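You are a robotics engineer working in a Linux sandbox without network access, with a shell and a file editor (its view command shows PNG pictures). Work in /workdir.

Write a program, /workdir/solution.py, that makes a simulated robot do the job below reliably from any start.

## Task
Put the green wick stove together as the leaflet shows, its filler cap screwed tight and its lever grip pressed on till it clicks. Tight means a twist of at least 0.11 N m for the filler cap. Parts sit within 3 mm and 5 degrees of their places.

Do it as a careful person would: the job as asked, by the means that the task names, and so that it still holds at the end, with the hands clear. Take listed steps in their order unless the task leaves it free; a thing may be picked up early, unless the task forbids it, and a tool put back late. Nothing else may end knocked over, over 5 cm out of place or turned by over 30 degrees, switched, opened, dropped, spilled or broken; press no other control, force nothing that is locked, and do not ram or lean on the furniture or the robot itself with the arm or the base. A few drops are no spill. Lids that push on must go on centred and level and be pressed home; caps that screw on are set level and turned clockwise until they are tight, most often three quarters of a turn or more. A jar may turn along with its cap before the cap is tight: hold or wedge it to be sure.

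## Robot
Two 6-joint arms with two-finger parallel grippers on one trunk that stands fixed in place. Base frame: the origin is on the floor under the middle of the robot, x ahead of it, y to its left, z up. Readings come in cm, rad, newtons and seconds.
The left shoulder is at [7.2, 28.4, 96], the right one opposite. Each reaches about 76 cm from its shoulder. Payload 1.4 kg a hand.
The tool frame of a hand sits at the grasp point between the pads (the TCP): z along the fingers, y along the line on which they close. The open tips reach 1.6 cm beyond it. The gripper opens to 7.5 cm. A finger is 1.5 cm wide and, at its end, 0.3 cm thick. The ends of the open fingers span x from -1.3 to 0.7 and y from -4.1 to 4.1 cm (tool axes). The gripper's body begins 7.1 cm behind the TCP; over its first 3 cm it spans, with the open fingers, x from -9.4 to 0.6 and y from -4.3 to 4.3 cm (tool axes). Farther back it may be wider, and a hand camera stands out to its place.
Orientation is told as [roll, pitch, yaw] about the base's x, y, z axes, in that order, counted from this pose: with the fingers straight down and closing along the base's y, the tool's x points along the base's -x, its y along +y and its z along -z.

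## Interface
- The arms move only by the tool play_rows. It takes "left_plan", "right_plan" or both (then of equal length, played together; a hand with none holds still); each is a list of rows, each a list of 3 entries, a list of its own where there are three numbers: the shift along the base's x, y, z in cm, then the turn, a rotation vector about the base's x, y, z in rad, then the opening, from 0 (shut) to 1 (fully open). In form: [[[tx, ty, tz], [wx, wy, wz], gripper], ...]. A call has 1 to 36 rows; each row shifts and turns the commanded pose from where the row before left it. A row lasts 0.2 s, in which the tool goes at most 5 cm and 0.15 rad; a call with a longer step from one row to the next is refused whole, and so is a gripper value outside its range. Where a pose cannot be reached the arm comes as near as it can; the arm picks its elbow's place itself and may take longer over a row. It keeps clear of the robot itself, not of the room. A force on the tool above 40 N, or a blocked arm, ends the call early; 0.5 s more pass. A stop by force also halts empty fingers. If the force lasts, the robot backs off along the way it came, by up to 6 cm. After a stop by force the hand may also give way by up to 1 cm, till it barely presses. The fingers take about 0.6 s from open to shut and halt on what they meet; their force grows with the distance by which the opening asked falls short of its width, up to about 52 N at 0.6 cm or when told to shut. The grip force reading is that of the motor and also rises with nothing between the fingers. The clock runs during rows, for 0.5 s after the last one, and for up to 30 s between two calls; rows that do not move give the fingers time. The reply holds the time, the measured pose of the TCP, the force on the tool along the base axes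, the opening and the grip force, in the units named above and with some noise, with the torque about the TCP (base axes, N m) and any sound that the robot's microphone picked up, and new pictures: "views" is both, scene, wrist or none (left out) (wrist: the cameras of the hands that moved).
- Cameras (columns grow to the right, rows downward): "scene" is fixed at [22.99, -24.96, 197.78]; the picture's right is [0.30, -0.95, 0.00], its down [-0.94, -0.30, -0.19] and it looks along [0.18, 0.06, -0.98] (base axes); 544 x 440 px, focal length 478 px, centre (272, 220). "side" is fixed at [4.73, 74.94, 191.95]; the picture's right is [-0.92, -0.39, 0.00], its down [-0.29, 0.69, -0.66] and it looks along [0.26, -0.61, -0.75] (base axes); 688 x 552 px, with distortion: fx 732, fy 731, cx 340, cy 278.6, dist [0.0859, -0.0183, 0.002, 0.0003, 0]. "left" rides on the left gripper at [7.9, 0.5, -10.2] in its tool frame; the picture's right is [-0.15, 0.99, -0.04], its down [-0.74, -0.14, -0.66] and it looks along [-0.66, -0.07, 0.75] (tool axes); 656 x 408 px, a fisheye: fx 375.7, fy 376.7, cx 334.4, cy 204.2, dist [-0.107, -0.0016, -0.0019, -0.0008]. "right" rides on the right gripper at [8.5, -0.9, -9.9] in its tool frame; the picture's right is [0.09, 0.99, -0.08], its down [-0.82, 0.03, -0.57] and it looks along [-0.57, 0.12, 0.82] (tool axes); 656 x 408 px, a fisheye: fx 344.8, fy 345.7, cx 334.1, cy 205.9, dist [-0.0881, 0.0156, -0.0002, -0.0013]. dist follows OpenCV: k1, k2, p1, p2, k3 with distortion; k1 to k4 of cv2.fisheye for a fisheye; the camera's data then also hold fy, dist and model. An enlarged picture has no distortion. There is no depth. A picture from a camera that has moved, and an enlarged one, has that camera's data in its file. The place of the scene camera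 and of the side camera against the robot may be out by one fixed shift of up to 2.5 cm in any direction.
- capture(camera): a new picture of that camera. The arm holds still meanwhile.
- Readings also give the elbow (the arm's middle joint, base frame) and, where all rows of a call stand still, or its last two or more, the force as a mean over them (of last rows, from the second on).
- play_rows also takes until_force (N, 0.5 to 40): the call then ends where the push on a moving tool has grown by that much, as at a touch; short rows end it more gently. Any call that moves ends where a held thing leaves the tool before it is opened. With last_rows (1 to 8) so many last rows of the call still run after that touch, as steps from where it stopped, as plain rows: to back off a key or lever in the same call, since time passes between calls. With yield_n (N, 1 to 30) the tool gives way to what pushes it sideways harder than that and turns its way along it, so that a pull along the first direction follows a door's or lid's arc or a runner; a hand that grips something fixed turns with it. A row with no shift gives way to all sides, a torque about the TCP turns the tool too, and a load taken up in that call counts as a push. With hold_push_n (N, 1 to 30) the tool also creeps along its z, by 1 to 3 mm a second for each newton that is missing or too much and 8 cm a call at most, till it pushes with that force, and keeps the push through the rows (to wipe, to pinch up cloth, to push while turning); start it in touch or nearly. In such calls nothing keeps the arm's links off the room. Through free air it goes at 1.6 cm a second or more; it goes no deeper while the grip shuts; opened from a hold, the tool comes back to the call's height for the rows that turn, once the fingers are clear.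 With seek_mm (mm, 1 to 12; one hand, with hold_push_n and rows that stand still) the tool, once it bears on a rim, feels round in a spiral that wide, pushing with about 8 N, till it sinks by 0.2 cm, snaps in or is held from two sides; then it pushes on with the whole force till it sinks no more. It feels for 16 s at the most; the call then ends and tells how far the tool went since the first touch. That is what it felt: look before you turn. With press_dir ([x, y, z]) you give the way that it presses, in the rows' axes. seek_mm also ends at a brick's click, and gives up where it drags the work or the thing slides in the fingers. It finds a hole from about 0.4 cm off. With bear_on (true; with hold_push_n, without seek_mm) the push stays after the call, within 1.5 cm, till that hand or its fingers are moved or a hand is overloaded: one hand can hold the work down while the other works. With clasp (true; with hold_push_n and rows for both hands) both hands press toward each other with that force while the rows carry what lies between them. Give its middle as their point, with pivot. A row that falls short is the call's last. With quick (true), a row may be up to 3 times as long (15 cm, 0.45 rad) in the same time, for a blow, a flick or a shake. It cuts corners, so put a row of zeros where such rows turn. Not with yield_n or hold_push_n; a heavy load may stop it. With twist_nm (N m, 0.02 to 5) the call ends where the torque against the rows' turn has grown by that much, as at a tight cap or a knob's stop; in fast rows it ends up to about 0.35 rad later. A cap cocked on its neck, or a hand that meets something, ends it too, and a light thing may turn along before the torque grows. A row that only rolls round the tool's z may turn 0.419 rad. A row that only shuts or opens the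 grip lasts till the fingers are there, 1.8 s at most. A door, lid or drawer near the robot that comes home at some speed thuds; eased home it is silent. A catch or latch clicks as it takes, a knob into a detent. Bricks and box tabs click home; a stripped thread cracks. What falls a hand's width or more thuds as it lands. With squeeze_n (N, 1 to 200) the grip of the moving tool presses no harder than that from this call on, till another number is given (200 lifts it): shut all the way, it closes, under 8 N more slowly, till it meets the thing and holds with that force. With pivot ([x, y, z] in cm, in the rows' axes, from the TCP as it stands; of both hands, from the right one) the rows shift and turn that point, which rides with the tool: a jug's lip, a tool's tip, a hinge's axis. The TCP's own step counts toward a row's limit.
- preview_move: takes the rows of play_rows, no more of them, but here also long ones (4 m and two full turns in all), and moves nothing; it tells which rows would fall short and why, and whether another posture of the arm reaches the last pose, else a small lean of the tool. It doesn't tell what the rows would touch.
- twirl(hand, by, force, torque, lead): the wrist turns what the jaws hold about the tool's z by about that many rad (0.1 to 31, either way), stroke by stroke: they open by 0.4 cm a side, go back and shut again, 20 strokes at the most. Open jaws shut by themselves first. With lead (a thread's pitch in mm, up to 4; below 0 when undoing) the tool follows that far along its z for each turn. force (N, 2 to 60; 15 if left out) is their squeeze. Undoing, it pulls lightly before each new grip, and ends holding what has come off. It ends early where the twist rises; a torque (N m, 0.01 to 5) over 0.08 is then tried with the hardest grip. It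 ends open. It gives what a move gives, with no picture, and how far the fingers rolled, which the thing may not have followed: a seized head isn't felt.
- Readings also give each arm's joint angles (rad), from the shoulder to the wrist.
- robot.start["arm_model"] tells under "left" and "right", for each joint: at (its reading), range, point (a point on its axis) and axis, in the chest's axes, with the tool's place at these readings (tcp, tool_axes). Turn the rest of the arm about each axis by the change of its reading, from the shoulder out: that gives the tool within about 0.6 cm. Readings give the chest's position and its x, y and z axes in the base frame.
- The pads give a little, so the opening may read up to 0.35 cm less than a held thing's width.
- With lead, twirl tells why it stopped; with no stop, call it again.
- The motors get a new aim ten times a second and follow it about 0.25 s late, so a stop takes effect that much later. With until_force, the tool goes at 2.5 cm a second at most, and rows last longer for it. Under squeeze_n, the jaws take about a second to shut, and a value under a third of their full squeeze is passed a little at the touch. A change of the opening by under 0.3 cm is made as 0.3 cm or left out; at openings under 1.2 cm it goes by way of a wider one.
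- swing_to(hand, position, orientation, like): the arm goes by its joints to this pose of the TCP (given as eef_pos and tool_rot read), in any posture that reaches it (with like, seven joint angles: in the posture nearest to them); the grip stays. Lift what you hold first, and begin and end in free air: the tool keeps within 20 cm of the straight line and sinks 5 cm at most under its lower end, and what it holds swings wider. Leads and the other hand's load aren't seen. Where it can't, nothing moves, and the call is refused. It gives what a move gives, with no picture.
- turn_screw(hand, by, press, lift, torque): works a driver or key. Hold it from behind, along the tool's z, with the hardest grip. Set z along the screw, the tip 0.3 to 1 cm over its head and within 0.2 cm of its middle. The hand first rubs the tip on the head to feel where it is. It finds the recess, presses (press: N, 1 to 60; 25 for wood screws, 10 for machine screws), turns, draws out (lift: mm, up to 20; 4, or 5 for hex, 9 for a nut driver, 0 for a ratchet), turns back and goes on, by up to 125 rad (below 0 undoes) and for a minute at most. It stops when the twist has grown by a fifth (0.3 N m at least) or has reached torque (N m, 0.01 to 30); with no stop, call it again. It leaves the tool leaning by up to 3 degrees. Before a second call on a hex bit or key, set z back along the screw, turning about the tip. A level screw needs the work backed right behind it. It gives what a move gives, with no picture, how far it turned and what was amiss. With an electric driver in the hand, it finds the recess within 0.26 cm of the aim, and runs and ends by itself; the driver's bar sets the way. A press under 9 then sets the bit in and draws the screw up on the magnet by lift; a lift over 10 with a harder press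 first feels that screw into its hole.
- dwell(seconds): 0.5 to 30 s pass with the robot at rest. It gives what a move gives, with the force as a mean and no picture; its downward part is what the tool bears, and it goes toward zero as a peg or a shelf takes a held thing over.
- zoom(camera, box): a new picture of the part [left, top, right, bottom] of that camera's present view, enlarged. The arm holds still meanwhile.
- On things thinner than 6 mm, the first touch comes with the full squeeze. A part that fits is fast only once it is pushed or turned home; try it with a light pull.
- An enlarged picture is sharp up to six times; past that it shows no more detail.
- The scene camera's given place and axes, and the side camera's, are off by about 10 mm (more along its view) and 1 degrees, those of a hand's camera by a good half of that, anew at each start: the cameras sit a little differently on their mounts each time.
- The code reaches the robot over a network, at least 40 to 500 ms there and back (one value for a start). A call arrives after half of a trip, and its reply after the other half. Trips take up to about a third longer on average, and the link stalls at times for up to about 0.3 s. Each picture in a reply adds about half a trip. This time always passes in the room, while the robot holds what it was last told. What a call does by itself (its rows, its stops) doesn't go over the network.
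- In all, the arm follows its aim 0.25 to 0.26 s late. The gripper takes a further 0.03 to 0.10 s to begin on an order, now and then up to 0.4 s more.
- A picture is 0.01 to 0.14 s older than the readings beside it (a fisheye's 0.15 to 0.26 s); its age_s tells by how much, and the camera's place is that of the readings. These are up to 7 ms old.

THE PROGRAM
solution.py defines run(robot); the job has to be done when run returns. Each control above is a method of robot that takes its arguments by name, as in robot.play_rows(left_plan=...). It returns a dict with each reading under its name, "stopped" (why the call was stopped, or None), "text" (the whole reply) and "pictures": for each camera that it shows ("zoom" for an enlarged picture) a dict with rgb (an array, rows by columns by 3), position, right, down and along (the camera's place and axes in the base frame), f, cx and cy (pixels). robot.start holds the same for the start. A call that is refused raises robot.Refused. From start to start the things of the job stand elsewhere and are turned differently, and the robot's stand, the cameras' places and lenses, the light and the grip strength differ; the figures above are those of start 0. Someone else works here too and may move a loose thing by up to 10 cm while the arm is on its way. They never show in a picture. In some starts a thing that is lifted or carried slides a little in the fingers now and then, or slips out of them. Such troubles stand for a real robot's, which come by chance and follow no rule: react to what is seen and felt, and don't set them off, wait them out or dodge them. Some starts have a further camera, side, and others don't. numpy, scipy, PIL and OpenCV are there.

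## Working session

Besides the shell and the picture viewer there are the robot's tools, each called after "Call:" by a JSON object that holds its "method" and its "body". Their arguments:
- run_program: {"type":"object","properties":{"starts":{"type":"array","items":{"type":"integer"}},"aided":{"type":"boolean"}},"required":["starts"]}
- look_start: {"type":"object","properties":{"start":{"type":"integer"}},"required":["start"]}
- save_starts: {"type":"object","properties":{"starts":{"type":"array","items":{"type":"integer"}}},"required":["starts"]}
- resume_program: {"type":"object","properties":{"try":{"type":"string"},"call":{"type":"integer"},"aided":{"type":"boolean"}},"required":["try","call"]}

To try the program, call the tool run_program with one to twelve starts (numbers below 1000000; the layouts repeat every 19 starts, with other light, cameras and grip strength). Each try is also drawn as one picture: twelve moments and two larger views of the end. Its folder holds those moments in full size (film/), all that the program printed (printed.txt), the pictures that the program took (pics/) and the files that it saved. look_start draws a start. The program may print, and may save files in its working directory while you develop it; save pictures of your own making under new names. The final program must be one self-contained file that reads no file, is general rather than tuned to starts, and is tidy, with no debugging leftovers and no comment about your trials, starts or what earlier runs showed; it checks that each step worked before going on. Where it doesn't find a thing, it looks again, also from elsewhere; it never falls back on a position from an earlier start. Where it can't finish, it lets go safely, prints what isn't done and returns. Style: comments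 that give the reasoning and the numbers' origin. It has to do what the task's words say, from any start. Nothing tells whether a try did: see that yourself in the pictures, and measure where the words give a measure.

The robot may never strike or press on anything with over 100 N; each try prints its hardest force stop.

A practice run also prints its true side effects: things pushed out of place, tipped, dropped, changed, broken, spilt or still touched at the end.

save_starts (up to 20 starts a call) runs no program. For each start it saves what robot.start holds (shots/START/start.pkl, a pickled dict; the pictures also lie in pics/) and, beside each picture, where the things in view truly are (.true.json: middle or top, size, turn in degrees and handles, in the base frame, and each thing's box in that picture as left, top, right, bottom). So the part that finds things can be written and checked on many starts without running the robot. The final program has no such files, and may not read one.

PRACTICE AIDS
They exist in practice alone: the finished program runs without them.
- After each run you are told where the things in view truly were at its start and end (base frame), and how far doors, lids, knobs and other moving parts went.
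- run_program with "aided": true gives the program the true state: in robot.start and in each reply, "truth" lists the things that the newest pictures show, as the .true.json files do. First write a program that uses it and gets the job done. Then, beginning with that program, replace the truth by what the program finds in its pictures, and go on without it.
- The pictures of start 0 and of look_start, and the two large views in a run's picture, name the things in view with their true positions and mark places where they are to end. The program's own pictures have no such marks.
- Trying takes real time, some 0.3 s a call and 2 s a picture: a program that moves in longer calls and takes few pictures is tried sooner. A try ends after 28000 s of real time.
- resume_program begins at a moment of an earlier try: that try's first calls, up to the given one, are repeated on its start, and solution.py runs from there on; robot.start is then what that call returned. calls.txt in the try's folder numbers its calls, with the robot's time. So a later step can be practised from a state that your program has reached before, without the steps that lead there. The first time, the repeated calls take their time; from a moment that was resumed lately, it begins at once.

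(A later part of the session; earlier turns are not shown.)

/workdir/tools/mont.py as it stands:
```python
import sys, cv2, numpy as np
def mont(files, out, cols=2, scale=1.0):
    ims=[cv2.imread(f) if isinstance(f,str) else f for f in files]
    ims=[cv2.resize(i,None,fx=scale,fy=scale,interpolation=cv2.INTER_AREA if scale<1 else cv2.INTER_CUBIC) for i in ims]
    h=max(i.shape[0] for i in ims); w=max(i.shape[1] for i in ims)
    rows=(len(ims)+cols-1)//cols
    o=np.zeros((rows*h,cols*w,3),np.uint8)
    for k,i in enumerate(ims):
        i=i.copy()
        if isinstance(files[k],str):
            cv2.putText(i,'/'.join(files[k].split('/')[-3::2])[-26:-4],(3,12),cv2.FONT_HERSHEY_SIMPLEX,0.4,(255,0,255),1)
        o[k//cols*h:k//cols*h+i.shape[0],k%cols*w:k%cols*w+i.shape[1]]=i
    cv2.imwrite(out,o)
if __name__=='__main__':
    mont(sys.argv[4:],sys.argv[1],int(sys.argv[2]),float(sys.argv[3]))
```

View /workdir/tmp/a.png

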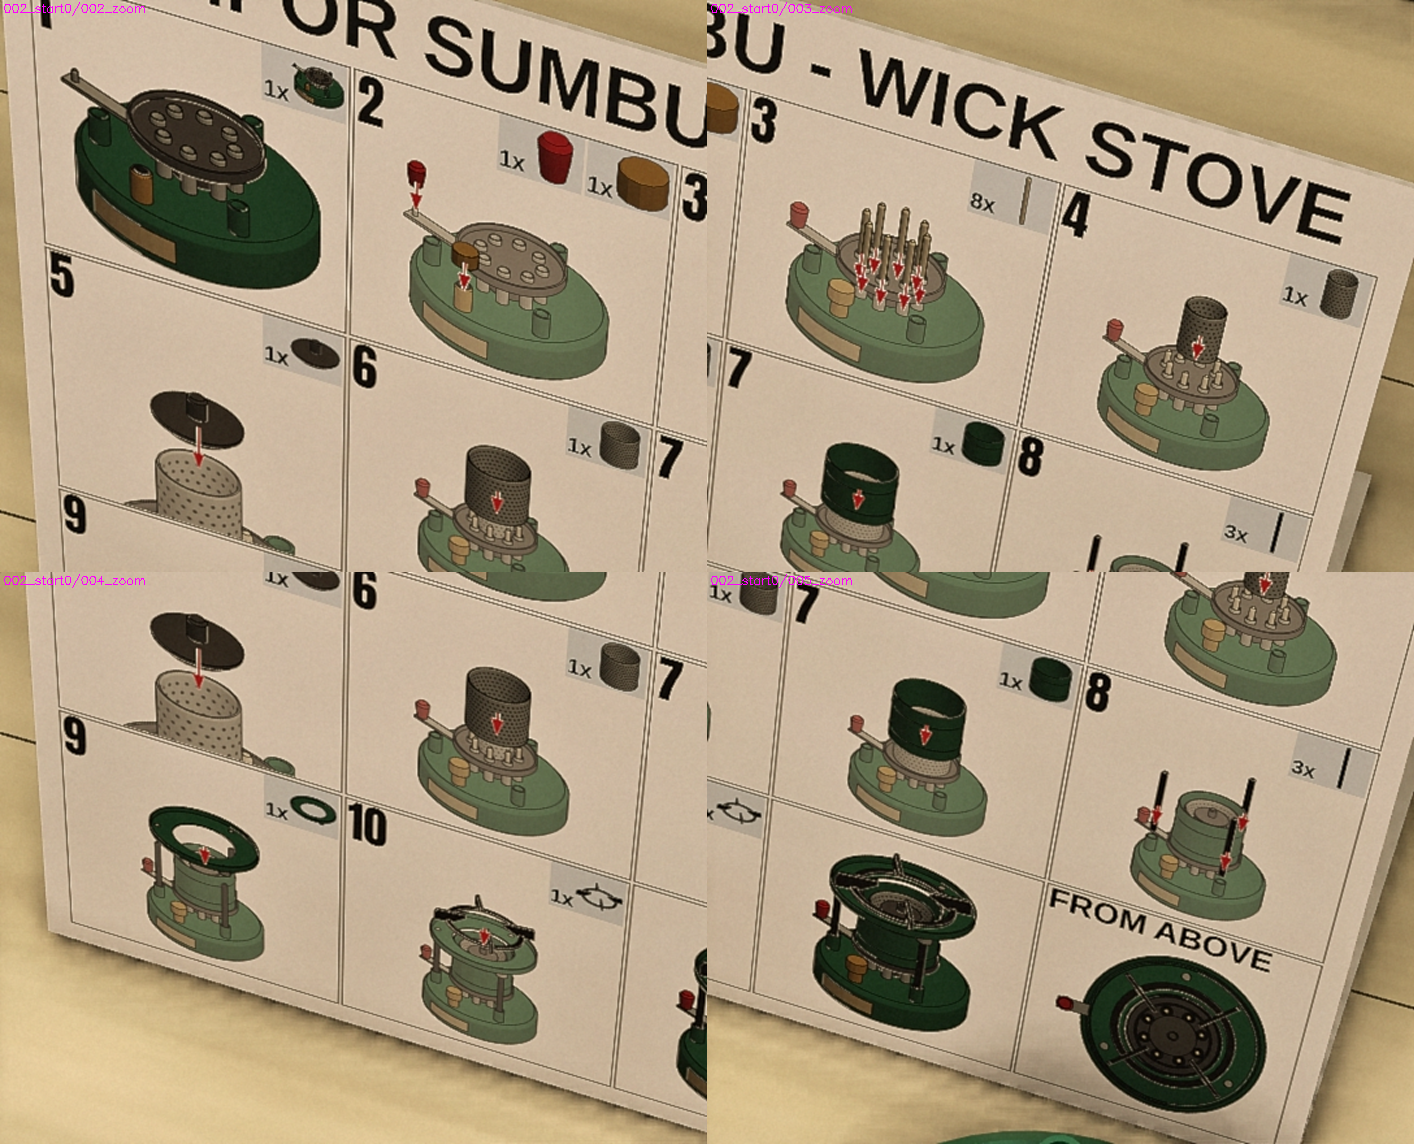

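View /workdir/tmp/b.png

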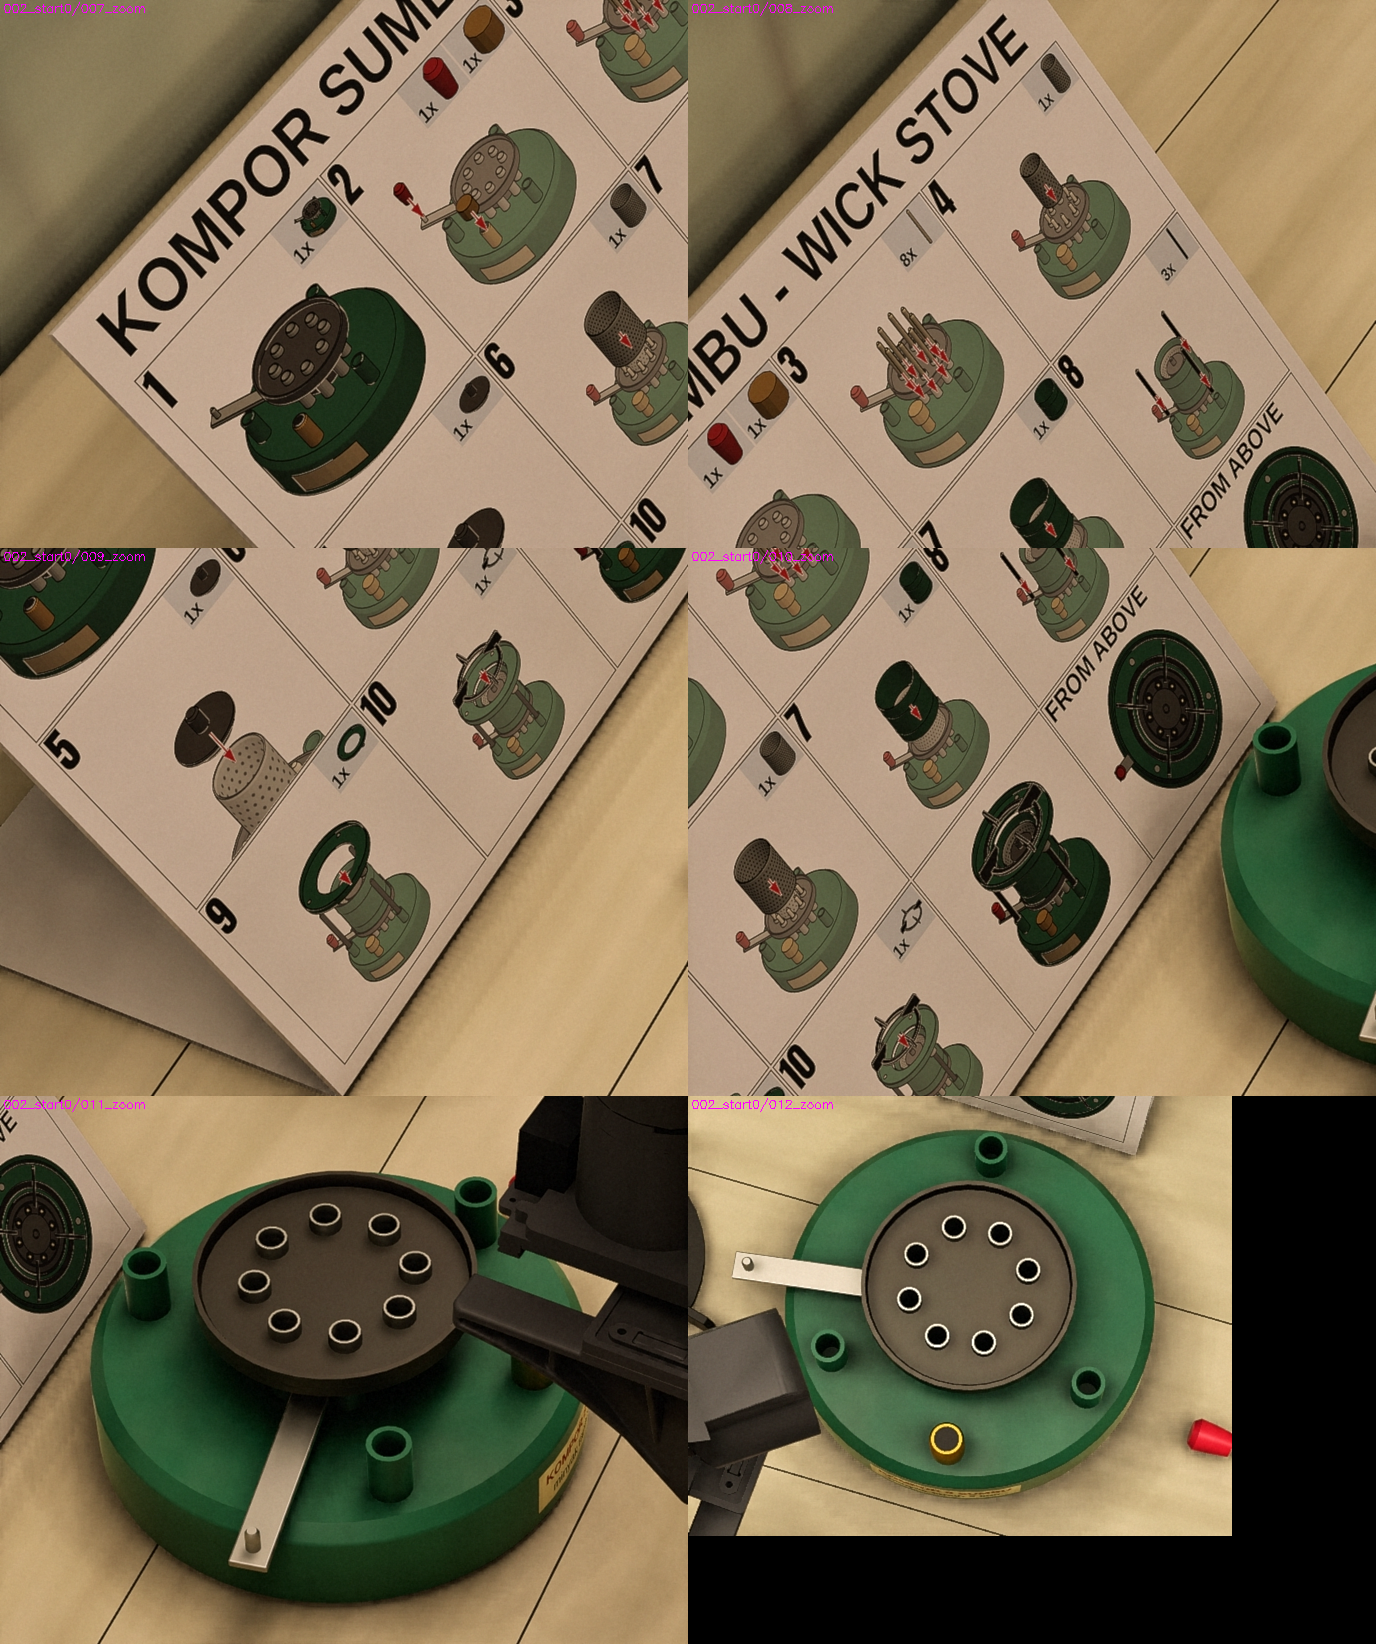

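```bash
cd /workdir; python3 tools/mont.py tmp/a.png 3 1.0 shots/{1,2,3,4,5,6,7,8,9}/pics/000_scene.png; python3 tools/mont.py tmp/b.png 3 1.0 shots/{10,11,12,13,14,15,16,17,18}/pics/000_scene.png
python3 - <<'EOF'
import json,pickle,glob
for s in range(19):
    d=pickle.load(open(f'shots/{s}/start.pkl','rb'))
    names={}
    for f in glob.glob(f'shots/{s}/pics/*.true.json'):
        for t in json.load(open(f))['things']:
            names.setdefault(t['name'],{})[tuple(t['centre'])]=t
    print(s, list(d['pictures'].keys()), d['left_eef_pos'], d['right_eef_pos'], d['pictures']['scene']['position'], d['pictures']['scene']['f'], d['pictures']['scene']['rgb'].shape, d['pictures']['side']['position'])
    print('   ', '; '.join(f"{n.split()[-2][:3]}{n.split()[-1][:4]} {len(v)} {list(v.values())[0]['centre'][:2]} {list(v.values())[0]['size']}" for n,v in names.items()), list(names['stove tank'].values())[0]['yaw'], list(names['stove tank'].values())[0]['foot_top_z'])
EOF
```

```text
0 ['scene', 'right', 'left', 'side'] [27.4, -2.0, 98.52] [17.37, -53.61, 98.37] [ 22.99 -24.96 197.78] 477.7 (440, 544, 3) [  4.73  74.94 191.95]
    stotank 1 [50.5, -11.5] [25.6, 22.6, 9.6]; stowick 8 [28.0, 4.2] [0.8, 0.8, 10.3]; burslee 1 [44.0, 29.2] [5.5, 5.5, 7.5]; burslee 1 [59.2, -40.3] [9.4, 9.4, 8.5]; heashie 1 [30.2, -42.5] [11.7, 11.7, 9.4]; flaspre 1 [30.3, 15.9] [5.8, 5.8, 2.7]; stopost 3 [35.4, -53.8] [1.1, 1.1, 13.6] -81.0 [74.4, 84.0]
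1 ['scene', 'right', 'left', 'side'] [27.27, -1.68, 97.36] [31.3, -34.16, 97.21] [ 30.65 -45.9  226.98] 531.4 (440, 544, 3) [-35.12 127.66 176.26]
    stotank 1 [41.6, -11.1] [26.4, 23.3, 9.9]; stowick 8 [32.6, -39.6] [0.9, 0.9, 10.7]; burslee 1 [28.7, 33.5] [5.6, 5.6, 7.8]; burslee 1 [27.8, -31.2] [9.7, 9.7, 8.7]; heashie 1 [52.6, -38.3] [12.0, 12.0, 9.7]; flaspre 1 [25.6, 20.9] [6.0, 6.0, 2.8]; stopost 3 [32.9, -43.0] [1.2, 1.2, 14.1] -92.0 [73.1, 83.0]
2 ['scene', 'right', 'left', 'side'] [30.43, 29.94, 101.94] [15.76, -54.75, 101.95] [ 66.47  -5.36 192.77] 474.4 (440, 544, 3) [  -0.89 -167.55  187.21]
    stotank 1 [46.0, -19.1] [27.2, 24.0, 10.2]; stowick 8 [24.2, -55.9] [0.9, 0.9, 11.0]; burslee 1 [38.1, 28.7] [5.8, 5.8, 8.0]; burslee 1 [29.6, -39.3] [10.0, 10.0, 9.0]; heashie 1 [49.9, -44.4] [12.4, 12.4, 10.0]; flaspre 1 [52.5, 25.5] [6.2, 6.2, 2.9]; stopost 3 [29.6, 5.0] [1.2, 1.2, 14.5] 162.0 [74.7, 84.9]
3 ['scene', 'right', 'left', 'side'] [27.07, 4.54, 98.38] [29.48, -15.74, 98.32] [ -2.16 -56.69 221.18] 604.4 (440, 544, 3) [ 10.69 -84.27 168.89]
    stotank 1 [45.9, -13.9] [26.3, 23.2, 9.9]; stowick 8 [24.4, 9.4] [0.9, 0.9, 10.6]; burslee 1 [31.1, 28.9] [5.6, 5.6, 7.7]; burslee 1 [44.7, -36.3] [9.7, 9.7, 8.7]; heashie 1 [31.2, -39.4] [12.0, 12.0, 9.7]; flaspre 1 [24.1, -29.7] [6.0, 6.0, 2.8]; stopost 3 [29.7, -0.4] [1.2, 1.2, 14.0] -76.0 [74.3, 84.1]
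4 ['scene', 'right', 'left', 'side'] [32.76, 22.04, 97.61] [26.67, -6.26, 99.71] [ 40.9  -50.74 185.2 ] 484.3 (440, 544, 3) [ 31.66 -99.38 140.24]
    stotank 1 [59.6, -6.7] [25.5, 22.5, 9.6]; stowick 8 [49.3, -49.1] [0.8, 0.8, 10.3]; burslee 1 [41.8, 22.9] [5.4, 5.4, 7.5]; burslee 1 [49.4, -30.4] [9.4, 9.4, 8.5]; heashie 1 [70.7, -34.4] [11.6, 11.6, 9.4]; flaspre 1 [41.0, 30.7] [5.8, 5.8, 2.7]; stopost 3 [37.5, 13.3] [1.1, 1.1, 13.6] -82.0 [73.7, 83.3]
5 ['scene', 'right', 'left', 'side'] [32.07, 9.45, 97.35] [25.95, -46.72, 97.22] [ 28.1   34.8  189.38] 367.5 (440, 544, 3) [-43.83  81.97 224.15]
    stotank 1 [53.8, 11.6] [26.9, 23.8, 10.1]; stowick 8 [45.0, -32.0] [0.9, 0.9, 10.9]; burslee 1 [59.7, 51.8] [5.7, 5.7, 7.9]; burslee 1 [35.5, -10.8] [9.9, 9.9, 8.9]; heashie 1 [65.6, -11.4] [12.3, 12.3, 9.9]; flaspre 1 [42.5, 52.9] [6.1, 6.1, 2.9]; stopost 3 [36.7, 28.4] [1.2, 1.2, 14.4] -85.0 [73.2, 83.3]
6 ['scene', 'right', 'left', 'side'] [32.58, 22.46, 97.22] [28.83, -42.16, 97.0] [ 16.6  -11.14 192.38] 464.8 (440, 544, 3) [ 54.94  65.66 166.33]
    stotank 1 [60.9, -7.7] [26.8, 23.6, 10.0]; stowick 8 [40.6, 21.7] [0.9, 0.9, 10.8]; burslee 1 [67.0, 40.0] [5.7, 5.7, 7.9]; burslee 1 [68.0, -37.2] [9.8, 9.8, 8.9]; heashie 1 [50.0, -36.2] [12.2, 12.2, 9.8]; flaspre 1 [41.5, 37.6] [6.1, 6.1, 2.9]; stopost 3 [47.2, -45.7] [1.2, 1.2, 14.3] -80.0 [73.1, 83.2]
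7 ['scene', 'right', 'left', 'side'] [27.03, -0.93, 97.27] [15.86, -53.97, 97.25] [ 28.23  14.19 184.82] 466.2 (440, 544, 3) [122.62  -0.89 145.58]
    stotank 1 [51.4, -19.7] [26.4, 23.3, 9.9]; stowick 8 [27.5, -52.9] [0.9, 0.9, 10.7]; burslee 1 [45.6, 22.0] [5.6, 5.6, 7.8]; burslee 1 [49.3, -45.5] [9.7, 9.7, 8.7]; heashie 1 [30.3, -43.2] [12.0, 12.0, 9.7]; flaspre 1 [31.9, -30.9] [6.0, 6.0, 2.8]; stopost 3 [36.0, 11.0] [1.2, 1.2, 14.1] -104.0 [73.1, 83.0]
8 ['scene', 'right', 'left', 'side'] [26.94, 4.98, 97.89] [31.35, -23.95, 97.83] [  9.06 -54.25 222.47] 604.4 (440, 544, 3) [ 87.82  28.5  164.22]
    stotank 1 [44.6, -25.6] [25.3, 22.3, 9.5]; stowick 8 [32.2, 2.0] [0.8, 0.8, 10.2]; burslee 1 [35.5, 13.6] [5.4, 5.4, 7.4]; burslee 1 [52.1, -47.9] [9.3, 9.3, 8.4]; heashie 1 [37.7, -45.9] [11.5, 11.5, 9.3]; flaspre 1 [30.4, -18.4] [5.8, 5.8, 2.7]; stopost 3 [31.4, -8.0] [1.1, 1.1, 13.5] -93.0 [73.9, 83.4]
9 ['scene', 'right', 'left', 'side'] [29.4, 40.69, 97.18] [31.98, -22.62, 100.89] [  7.59 -25.17 218.49] 559.0 (440, 544, 3) [ 31.77  49.81 169.36]
    stotank 1 [59.7, -7.6] [25.4, 22.4, 9.5]; stowick 8 [47.2, -50.5] [0.8, 0.8, 10.3]; burslee 1 [55.6, 38.3] [5.4, 5.4, 7.5]; burslee 1 [44.5, -32.3] [9.4, 9.4, 8.4]; heashie 1 [70.5, -27.6] [11.6, 11.6, 9.4]; flaspre 1 [55.3, -33.9] [5.8, 5.8, 2.7]; stopost 3 [50.9, -42.9] [1.1, 1.1, 13.6] -97.0 [73.3, 82.8]
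10 ['scene', 'right', 'left', 'side'] [27.05, -2.91, 98.08] [24.22, -31.1, 97.86] [  0.74 -17.95 193.06] 539.2 (440, 544, 3) [109.3  -43.71 167.47]
    stotank 1 [41.8, -10.6] [26.8, 23.6, 10.0]; stowick 8 [29.9, -57.7] [0.9, 0.9, 10.8]; burslee 1 [42.5, 30.9] [5.7, 5.7, 7.9]; burslee 1 [35.4, -33.3] [9.8, 9.8, 8.9]; heashie 1 [61.1, -33.0] [12.2, 12.2, 9.8]; flaspre 1 [23.4, -29.5] [6.1, 6.1, 2.9]; stopost 3 [28.4, 6.6] [1.2, 1.2, 14.3] -100.0 [73.8, 83.8]
11 ['scene', 'right', 'left', 'side'] [28.15, 43.38, 97.34] [33.25, -21.29, 97.51] [ 33.4  -18.66 195.43] 411.5 (440, 544, 3) [ -2.04  27.81 173.28]
    stotank 1 [51.7, -9.8] [25.5, 22.5, 9.6]; stowick 8 [32.7, 8.5] [0.8, 0.8, 10.3]; burslee 1 [45.7, 35.1] [5.4, 5.4, 7.5]; burslee 1 [45.2, -28.5] [9.4, 9.4, 8.4]; heashie 1 [70.7, -33.7] [11.6, 11.6, 9.4]; flaspre 1 [44.2, -39.8] [5.8, 5.8, 2.7]; stopost 3 [36.3, 9.5] [1.1, 1.1, 13.6] -83.0 [73.5, 83.1]
12 ['scene', 'right', 'left', 'side'] [30.72, 30.17, 98.25] [15.6, -54.33, 98.29] [ 14.96  -5.42 195.42] 462.1 (440, 544, 3) [100.75  17.02 167.07]
    stotank 1 [47.4, -14.5] [25.2, 22.2, 9.4]; stowick 8 [23.5, -56.0] [0.8, 0.8, 10.2]; burslee 1 [44.8, 31.8] [5.4, 5.4, 7.4]; burslee 1 [51.8, -41.6] [9.3, 9.3, 8.3]; heashie 1 [30.9, -39.1] [11.5, 11.5, 9.3]; flaspre 1 [33.4, -53.1] [5.7, 5.7, 2.7]; stopost 3 [23.4, -49.4] [1.1, 1.1, 13.4] -107.0 [74.4, 83.9]
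13 ['scene', 'right', 'left', 'side'] [29.74, 15.12, 98.35] [31.76, -10.06, 98.23] [ 20.06 -18.77 201.1 ] 486.9 (440, 544, 3) [-37.65 -75.26 194.92]
    stotank 1 [40.8, -4.5] [26.6, 23.5, 10.0]; stowick 8 [27.0, 27.4] [0.9, 0.9, 10.8]; burslee 1 [38.7, 47.0] [5.7, 5.7, 7.8]; burslee 1 [28.8, -27.0] [9.8, 9.8, 8.8]; heashie 1 [49.0, -25.5] [12.1, 12.1, 9.8]; flaspre 1 [30.2, 34.0] [6.1, 6.1, 2.8]; stopost 3 [28.2, -39.6] [1.2, 1.2, 14.2] -90.0 [74.2, 84.2]
14 ['scene', 'right', 'left', 'side'] [31.65, 34.67, 98.05] [24.53, -30.75, 100.38] [ 30.76 -39.73 192.04] 332.6 (440, 544, 3) [-1.7000e-01  2.3340e+01  1.7272e+02]
    stotank 1 [48.6, -25.2] [26.6, 23.5, 10.0]; stowick 8 [33.5, 5.3] [0.9, 0.9, 10.8]; burslee 1 [49.2, 19.9] [5.7, 5.7, 7.8]; burslee 1 [33.0, -49.9] [9.8, 9.8, 8.8]; heashie 1 [50.0, -50.6] [12.1, 12.1, 9.8]; flaspre 1 [62.1, -42.0] [6.1, 6.1, 2.8]; stopost 3 [31.8, -5.1] [1.2, 1.2, 14.2] -112.0 [74.0, 84.0]
15 ['scene', 'right', 'left', 'side'] [26.47, 7.4, 102.41] [23.8, -49.08, 102.1] [-14.44 -36.39 224.25] 604.4 (440, 544, 3) [ 63.31 -85.73 171.1 ]
    stotank 1 [42.7, -21.0] [27.1, 23.9, 10.2]; stowick 8 [27.9, 1.8] [0.9, 0.9, 11.0]; burslee 1 [31.0, 11.3] [5.8, 5.8, 8.0]; burslee 1 [48.9, -50.6] [10.0, 10.0, 9.0]; heashie 1 [22.1, -47.5] [12.3, 12.3, 10.0]; flaspre 1 [31.7, 23.2] [6.2, 6.2, 2.9]; stopost 3 [26.0, -61.0] [1.2, 1.2, 14.4] -87.0 [74.4, 84.6]
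16 ['scene', 'right', 'left', 'side'] [31.31, 11.36, 98.45] [31.5, -11.27, 98.36] [ 17.52  26.59 198.81] 417.0 (440, 544, 3) [110.85 -10.91 169.09]
    stotank 1 [46.6, 13.3] [27.2, 24.0, 10.2]; stowick 8 [28.0, -27.2] [0.9, 0.9, 11.0]; burslee 1 [39.0, 61.5] [5.8, 5.8, 8.0]; burslee 1 [27.1, -0.2] [10.0, 10.0, 9.0]; heashie 1 [54.1, -8.6] [12.4, 12.4, 10.0]; flaspre 1 [26.8, 50.0] [6.2, 6.2, 2.9]; stopost 3 [29.5, 28.9] [1.2, 1.2, 14.5] -90.0 [74.2, 84.4]
17 ['scene', 'right', 'left', 'side'] [31.6, 10.49, 97.81] [24.95, -47.49, 101.81] [  6.85   2.06 223.  ] 604.4 (440, 544, 3) [ 61.71 -94.06 142.68]
    stotank 1 [48.3, -12.8] [25.3, 22.3, 9.5]; stowick 8 [34.4, 13.9] [0.8, 0.8, 10.2]; burslee 1 [34.2, 37.2] [5.4, 5.4, 7.4]; burslee 1 [57.2, -33.4] [9.3, 9.3, 8.4]; heashie 1 [39.4, -33.5] [11.5, 11.5, 9.3]; flaspre 1 [35.1, 30.0] [5.8, 5.8, 2.7]; stopost 3 [31.1, 3.7] [1.1, 1.1, 13.5] -12.0 [73.7, 83.2]
18 ['scene', 'right', 'left', 'side'] [30.81, 29.78, 103.24] [31.42, -34.95, 103.19] [-13.97   1.88 219.8 ] 548.8 (440, 544, 3) [  -7.1  -161.48  194.22]
    stotank 1 [45.8, -23.9] [26.6, 23.5, 10.0]; stowick 8 [26.7, -5.8] [0.9, 0.9, 10.8]; burslee 1 [36.0, 27.4] [5.7, 5.7, 7.8]; burslee 1 [31.3, -51.0] [9.8, 9.8, 8.8]; heashie 1 [63.6, -44.4] [12.1, 12.1, 9.8]; flaspre 1 [23.5, 19.3] [6.1, 6.1, 2.8]; stopost 3 [31.6, -62.0] [1.2, 1.2, 14.2] -91.0 [74.9, 84.9]
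```

View /workdir/tmp/a.png

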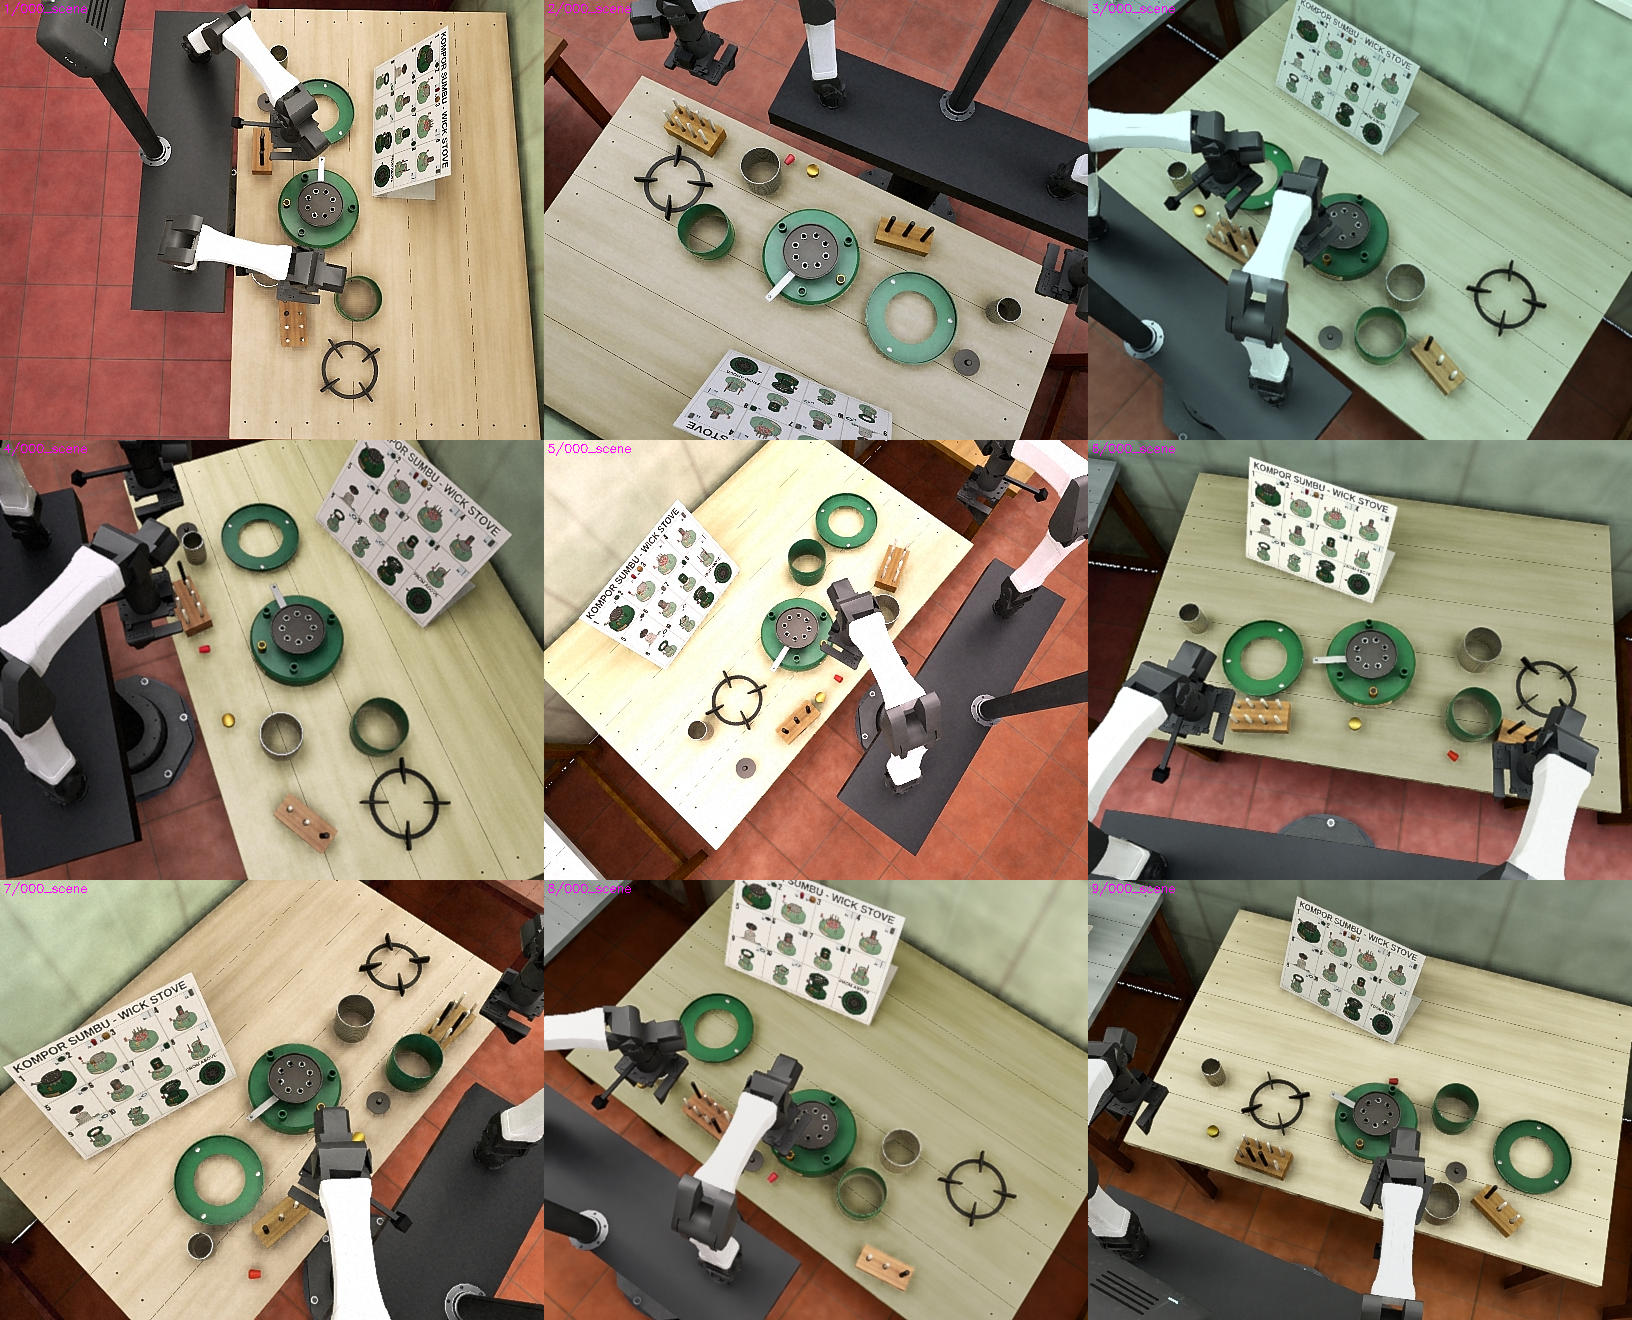

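View /workdir/tmp/b.png

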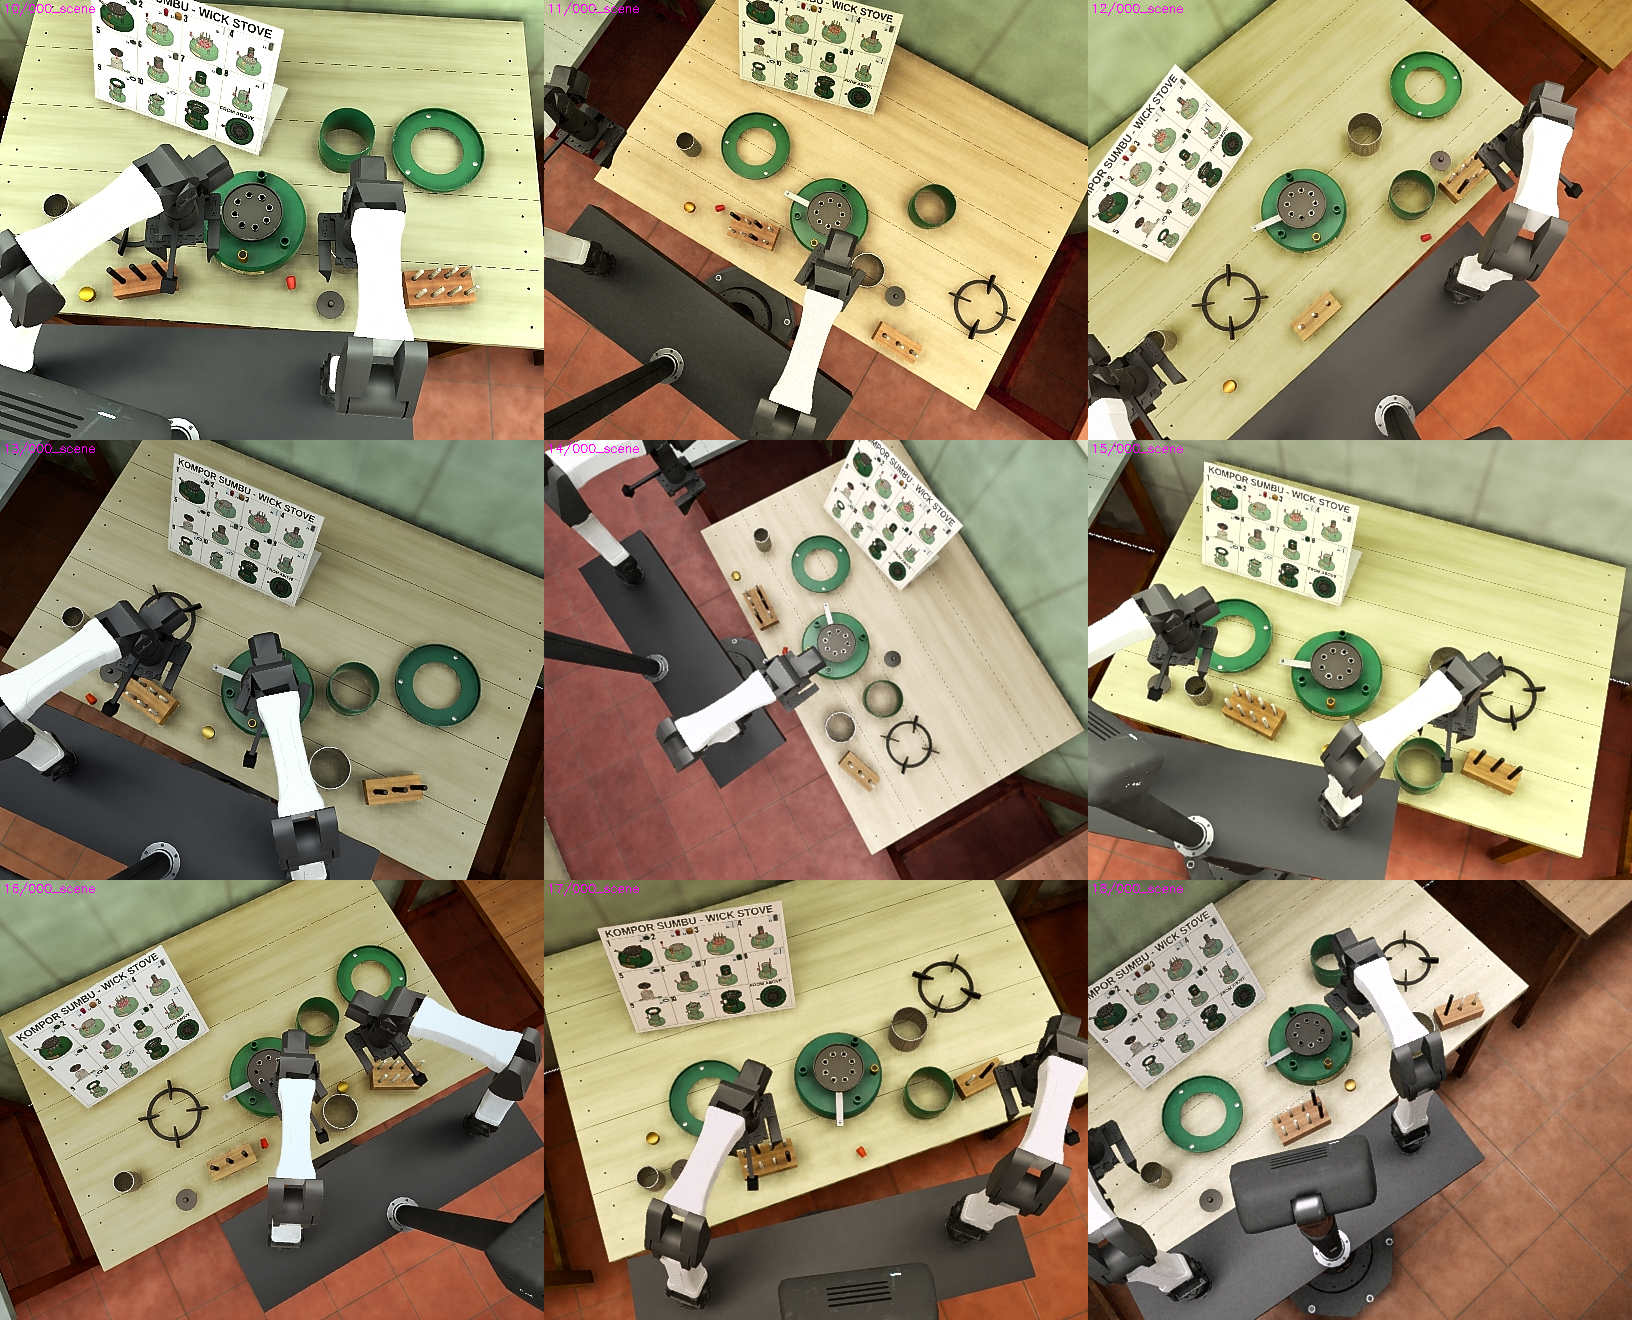

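```bash
cd /workdir; python3 - <<'EOF'
import json,pickle,glob,numpy as np
from scipy.spatial.transform import Rotation as Ro
np.set_printoptions(precision=2,suppress=True,linewidth=200)
for s in range(19):
    d=pickle.load(open(f'shots/{s}/start.pkl','rb'))
    out=[]
    for h in ('left','right'):
        R=Ro.from_euler('xyz',d[h+'_tool_rot']).as_matrix()@np.diag([-1,1,-1.])
        p=d['pictures'][h]
        out.append(f"{R.T@(p['position']-d[h+'_eef_pos'])} {R.T@p['along']} {p['f']:.0f} {p['rgb'].shape[:2]} {p.get('model','')[:4]}")
    print(s,*out, d['pictures']['scene'].get('model'), d['pictures']['side'].get('model'), d['pictures']['side']['f'])
EOF
cat > solution.py <<'EOF'
import numpy as np, pickle, os, sys, time
def proj(p,X):
    d=np.array(X)-p['position']
    return p['cx']+p['f']*d@p['right']/(d@p['along']), p['cy']+p['f']*d@p['down']/(d@p['along'])
def ground(p,u,v,z):
    d=p['along']+(u-p['cx'])/p['f']*p['right']+(v-p['cy'])/p['f']*p['down']
    return p['position']+d*(z-p['position'][2])/d[2]
def run(robot):
    s = robot.start
    print(os.getcwd(), sys.version)
    sc=s['pictures']['scene']
    pts=[ground(sc,u,v,z) for u,v,z in [(205,209,75),(228,280,75),(305,383,80),(405,363,75),(260,97,75),(190,100,77),(380,287,79),(282,296,79)]]+[np.array(s['right_eef_pos'])+[0,0,5]]
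    for X in pts:
        for cam in ('scene','side'):
            p=s['pictures'][cam]; h,w=p['rgb'].shape[:2]
            u,v=proj(p,X)
            t=time.time()
            try: robot.zoom(camera=cam, box=[u-w/12,v-h/12,u+w/12,v+h/12])
            except robot.Refused as e: print(e)
    print(time.time()-t)
    r=robot.zoom(camera='right',box=[200,100,300,300]); print(r['text'],{k:v for k,v in r['pictures']['zoom'].items() if k!='rgb'},r['pictures']['zoom']['rgb'].shape)
    r=robot.zoom(camera='right',box=[0,0,656,408]); print(r['text'],{k:v for k,v in r['pictures']['zoom'].items() if k!='rgb'},r['pictures']['zoom']['rgb'].shape)
    r=robot.zoom(camera='right',box=[556,100,656,160]); print(r['text'],{k:v for k,v in r['pictures']['zoom'].items() if k!='rgb'},r['pictures']['zoom']['rgb'].shape)
    r=robot.capture(camera='right'); print(r['text'],{k:v for k,v in r['pictures']['right'].items() if k!='rgb'})
EOF
```

```text
0 [  7.91   0.43 -10.31] [-0.66 -0.07  0.75] 376 (408, 656) fish [  8.6   -0.92 -10.03] [-0.57  0.12  0.82] 345 (408, 656) fish None radial 732.0
1 [  7.94   1.04 -10.12] [-0.58  0.01  0.81] 361 (408, 656) fish [ 7.86 -1.27 -9.95] [-0.56  0.1   0.83] 333 (408, 656) fish None radial 732.0
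2 [ 8.15  0.82 -9.99] [-0.62 -0.09  0.78] 352 (408, 656) fish [  8.15  -0.27 -10.5 ] [-0.63  0.01  0.78] 358 (408, 656) fish None radial 761.8
3 [  8.1    0.14 -10.27] [-0.55 -0.09  0.83] 338 (408, 656) fish [  8.44  -0.32 -10.33] [-0.66  0.11  0.74] 340 (408, 656) fish None radial 607.8
4 [  8.07   0.67 -10.59] [-0.53 -0.12  0.84] 353 (408, 656) fish [  8.44  -0.62 -10.47] [-0.55  0.02  0.84] 358 (408, 656) fish None radial 566.4
5 [  7.77   0.23 -10.17] [-0.66 -0.11  0.74] 358 (408, 656) fish [  7.6   -0.89 -10.07] [-0.64  0.06  0.77] 350 (408, 656) fish None radial 724.8
6 [  8.28   0.09 -10.07] [-0.61 -0.07  0.79] 353 (408, 656) fish [  8.61  -0.84 -10.49] [-0.62  0.04  0.78] 364 (408, 656) fish None radial 560.4
7 [ 7.89  1.19 -9.99] [-0.58 -0.11  0.81] 341 (408, 656) fish [  8.35  -1.26 -10.05] [-0.65  0.09  0.75] 352 (408, 656) fish None radial 547.0
8 [  8.3    0.4  -10.15] [-0.55  0.    0.84] 369 (408, 656) fish [  8.44  -0.62 -10.13] [-0.66  0.02  0.75] 355 (408, 656) fish None radial 552.6
9 [  7.76   1.35 -10.34] [-0.55 -0.02  0.84] 350 (408, 656) fish [ 8.4  -1.45 -9.94] [-0.65  0.04  0.75] 352 (408, 656) fish None radial 578.7
10 [  8.66   0.09 -10.15] [-0.55 -0.03  0.84] 376 (408, 656) fish [  8.4   -0.14 -10.16] [-0.57  0.13  0.81] 334 (408, 656) fish None radial 541.5
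11 [ 8.03  0.74 -9.82] [-0.66 -0.08  0.75] 341 (408, 656) fish [ 7.69 -1.2  -9.97] [-0.61  0.13  0.78] 343 (408, 656) fish None radial 637.5
12 [  8.18   0.75 -10.35] [-0.62 -0.08  0.78] 351 (408, 656) fish [  8.74  -1.01 -10.53] [-0.56  0.11  0.82] 365 (408, 656) fish None radial 549.0
13 [  8.02   1.34 -10.39] [-0.57 -0.    0.82] 365 (408, 656) fish [  7.91  -1.05 -10.07] [-0.55  0.03  0.83] 383 (408, 656) fish None radial 698.4
14 [  8.14   0.1  -10.55] [-0.61 -0.09  0.79] 342 (408, 656) fish [  8.55  -0.9  -10.27] [-0.58  0.04  0.81] 366 (408, 656) fish None radial 626.3
15 [  8.18   0.98 -10.13] [-0.55  0.    0.83] 368 (408, 656) fish [  7.67  -0.95 -10.01] [-0.67  0.01  0.75] 368 (408, 656) fish None radial 478.0
16 [  7.92   1.19 -10.29] [-0.64 -0.07  0.77] 340 (408, 656) fish [  8.44  -1.24 -10.46] [-0.63  0.12  0.77] 351 (408, 656) fish None radial 535.6
17 [  8.31   0.52 -10.4 ] [-0.58 -0.08  0.81] 337 (408, 656) fish [ 7.95 -0.57 -9.99] [-0.65 -0.    0.76] 351 (408, 656) fish None radial 543.3
18 [  8.81   1.07 -10.17] [-0.63 -0.07  0.77] 354 (408, 656) fish [  8.72  -0.32 -10.15] [-0.6   0.08  0.79] 359 (408, 656) fish None radial 732.0
```

Call:
{"method": "run_program", "body": {"starts": [4]}}

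```text
start 4: the program ran to its end; ended at 4 s after 22 calls; force stops 0; side effects: none; picture: runs/003_start4/film.png
truly, at the start (base frame, cm): stove tank middle [59.6, -6.7, 78.5], turned -82.0 degrees; stove wick middle [49.3, -49.1, 79.4], turned 29.0 degrees; stove wick middle [34.4, 9.3, 79.4], turned 52.0 degrees; stove wick middle [35.0, 6.0, 79.4], turned -92.0 degrees; stove wick middle [35.7, 2.7, 79.4], turned -26.0 degrees; stove wick middle [46.8, -45.6, 79.4], turned -59.0 degrees; stove wick middle [38.1, 10.0, 79.4], turned -174.0 degrees; stove wick middle [38.7, 6.7, 79.4], turned 125.0 degrees; stove wick middle [39.4, 3.4, 79.4], turned 170.0 degrees; narrow burner sleeve middle [41.8, 22.9, 77.4], turned 106.0 degrees; wide burner sleeve middle [49.4, -30.4, 77.9], turned -97.0 degrees; heat shield middle [70.7, -34.4, 78.4], turned -109.0 degrees; flame spreader middle [41.0, 30.7, 75.1], turned -50.0 degrees; stove post middle [37.5, 13.3, 81.1], turned 134.0 degrees; stove post middle [33.8, 12.6, 81.1], turned 132.0 degrees; stove post middle [51.8, -52.5, 81.1], turned 11.0 degrees
truly, at the end (base frame, cm): stove tank middle [59.6, -6.7, 78.5], turned -82.0 degrees; stove wick middle [49.3, -49.1, 79.4], turned 29.0 degrees; stove wick middle [34.4, 9.3, 79.4], turned 52.0 degrees; stove wick middle [35.0, 6.0, 79.4], turned -92.0 degrees; stove wick middle [35.7, 2.7, 79.4], turned -26.0 degrees; stove wick middle [46.8, -45.6, 79.4], turned -59.0 degrees; stove wick middle [38.1, 10.0, 79.4], turned -174.0 degrees; stove wick middle [38.7, 6.7, 79.4], turned 125.0 degrees; stove wick middle [39.4, 3.4, 79.4], turned 170.0 degrees; narrow burner sleeve middle [41.8, 22.9, 77.4], turned 106.0 degrees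; wide burner sleeve middle [49.4, -30.4, 77.9], turned -97.0 degrees; heat shield middle [70.7, -34.4, 78.4], turned -109.0 degrees; flame spreader middle [41.0, 30.7, 75.1], turned -50.0 degrees; stove post middle [37.5, 13.3, 81.1], turned 134.0 degrees; stove post middle [33.8, 12.6, 81.1], turned 132.0 degrees; stove post middle [51.8, -52.5, 81.1], turned 11.0 degrees
/workdir/runs/003_start4 3.13.15 (main, Aug  5 2026, 12:25:43) [GCC 15.3.0]
0.648897647857666
3.03 times; it has an f, cx and cy of its own {'position': array([ 18.16,  -6.9 , 110.12]), 'right': array([-0.0716,  0.9972, -0.0182]), 'down': array([0.829 , 0.0696, 0.5548]), 'along': array([ 0.5546,  0.0247, -0.8318]), 'f': 1083.6, 'cx': 539.4, 'cy': 372.6, 'age_s': 0.209} (656, 656, 3)
0.43 times; it has an f, cx and cy of its own {'position': array([ 18.16,  -6.9 , 110.12]), 'right': array([-0.0716,  0.9972, -0.0182]), 'down': array([0.829 , 0.0696, 0.5548]), 'along': array([ 0.5546,  0.0247, -0.8318]), 'f': 152.9, 'cx': 327.8, 'cy': 327.8, 'age_s': 0.195} (656, 656, 3)
0.94 times; it has an f, cx and cy of its own {'position': array([ 18.16,  -6.9 , 110.12]), 'right': array([-0.0716,  0.9972, -0.0182]), 'down': array([0.829 , 0.0696, 0.5548]), 'along': array([ 0.5546,  0.0247, -0.8318]), 'f': 335.4, 'cx': -63.6, 'cy': 719.3, 'age_s': 0.194} (656, 656, 3)
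taken {'position': array([ 18.16,  -6.9 , 110.12]), 'right': array([-0.0716,  0.9972, -0.0182]), 'down': array([0.829 , 0.0696, 0.5548]), 'along': array([ 0.5546,  0.0247, -0.8318]), 'f': 358.2, 'cx': 314.4, 'cy': 212.7, 'fy': 359.2, 'dist': array([-0.0932, -0.0008, -0.0027, -0.0014]), 'model': 'fisheye', 'age_s': 0.207}
```

```bash
cd /workdir; P=runs/003_start4/pics; python3 tools/mont.py tmp/a.png 4 0.68 $P/00[1-9]_zoom.png $P/01[0-2]_zoom.png; python3 tools/mont.py tmp/b.png 3 0.8 $P/01[3-8]_zoom.png $P/000_side.png $P/000_right.png $P/020_zoom.png
```

```text
(no output)
```

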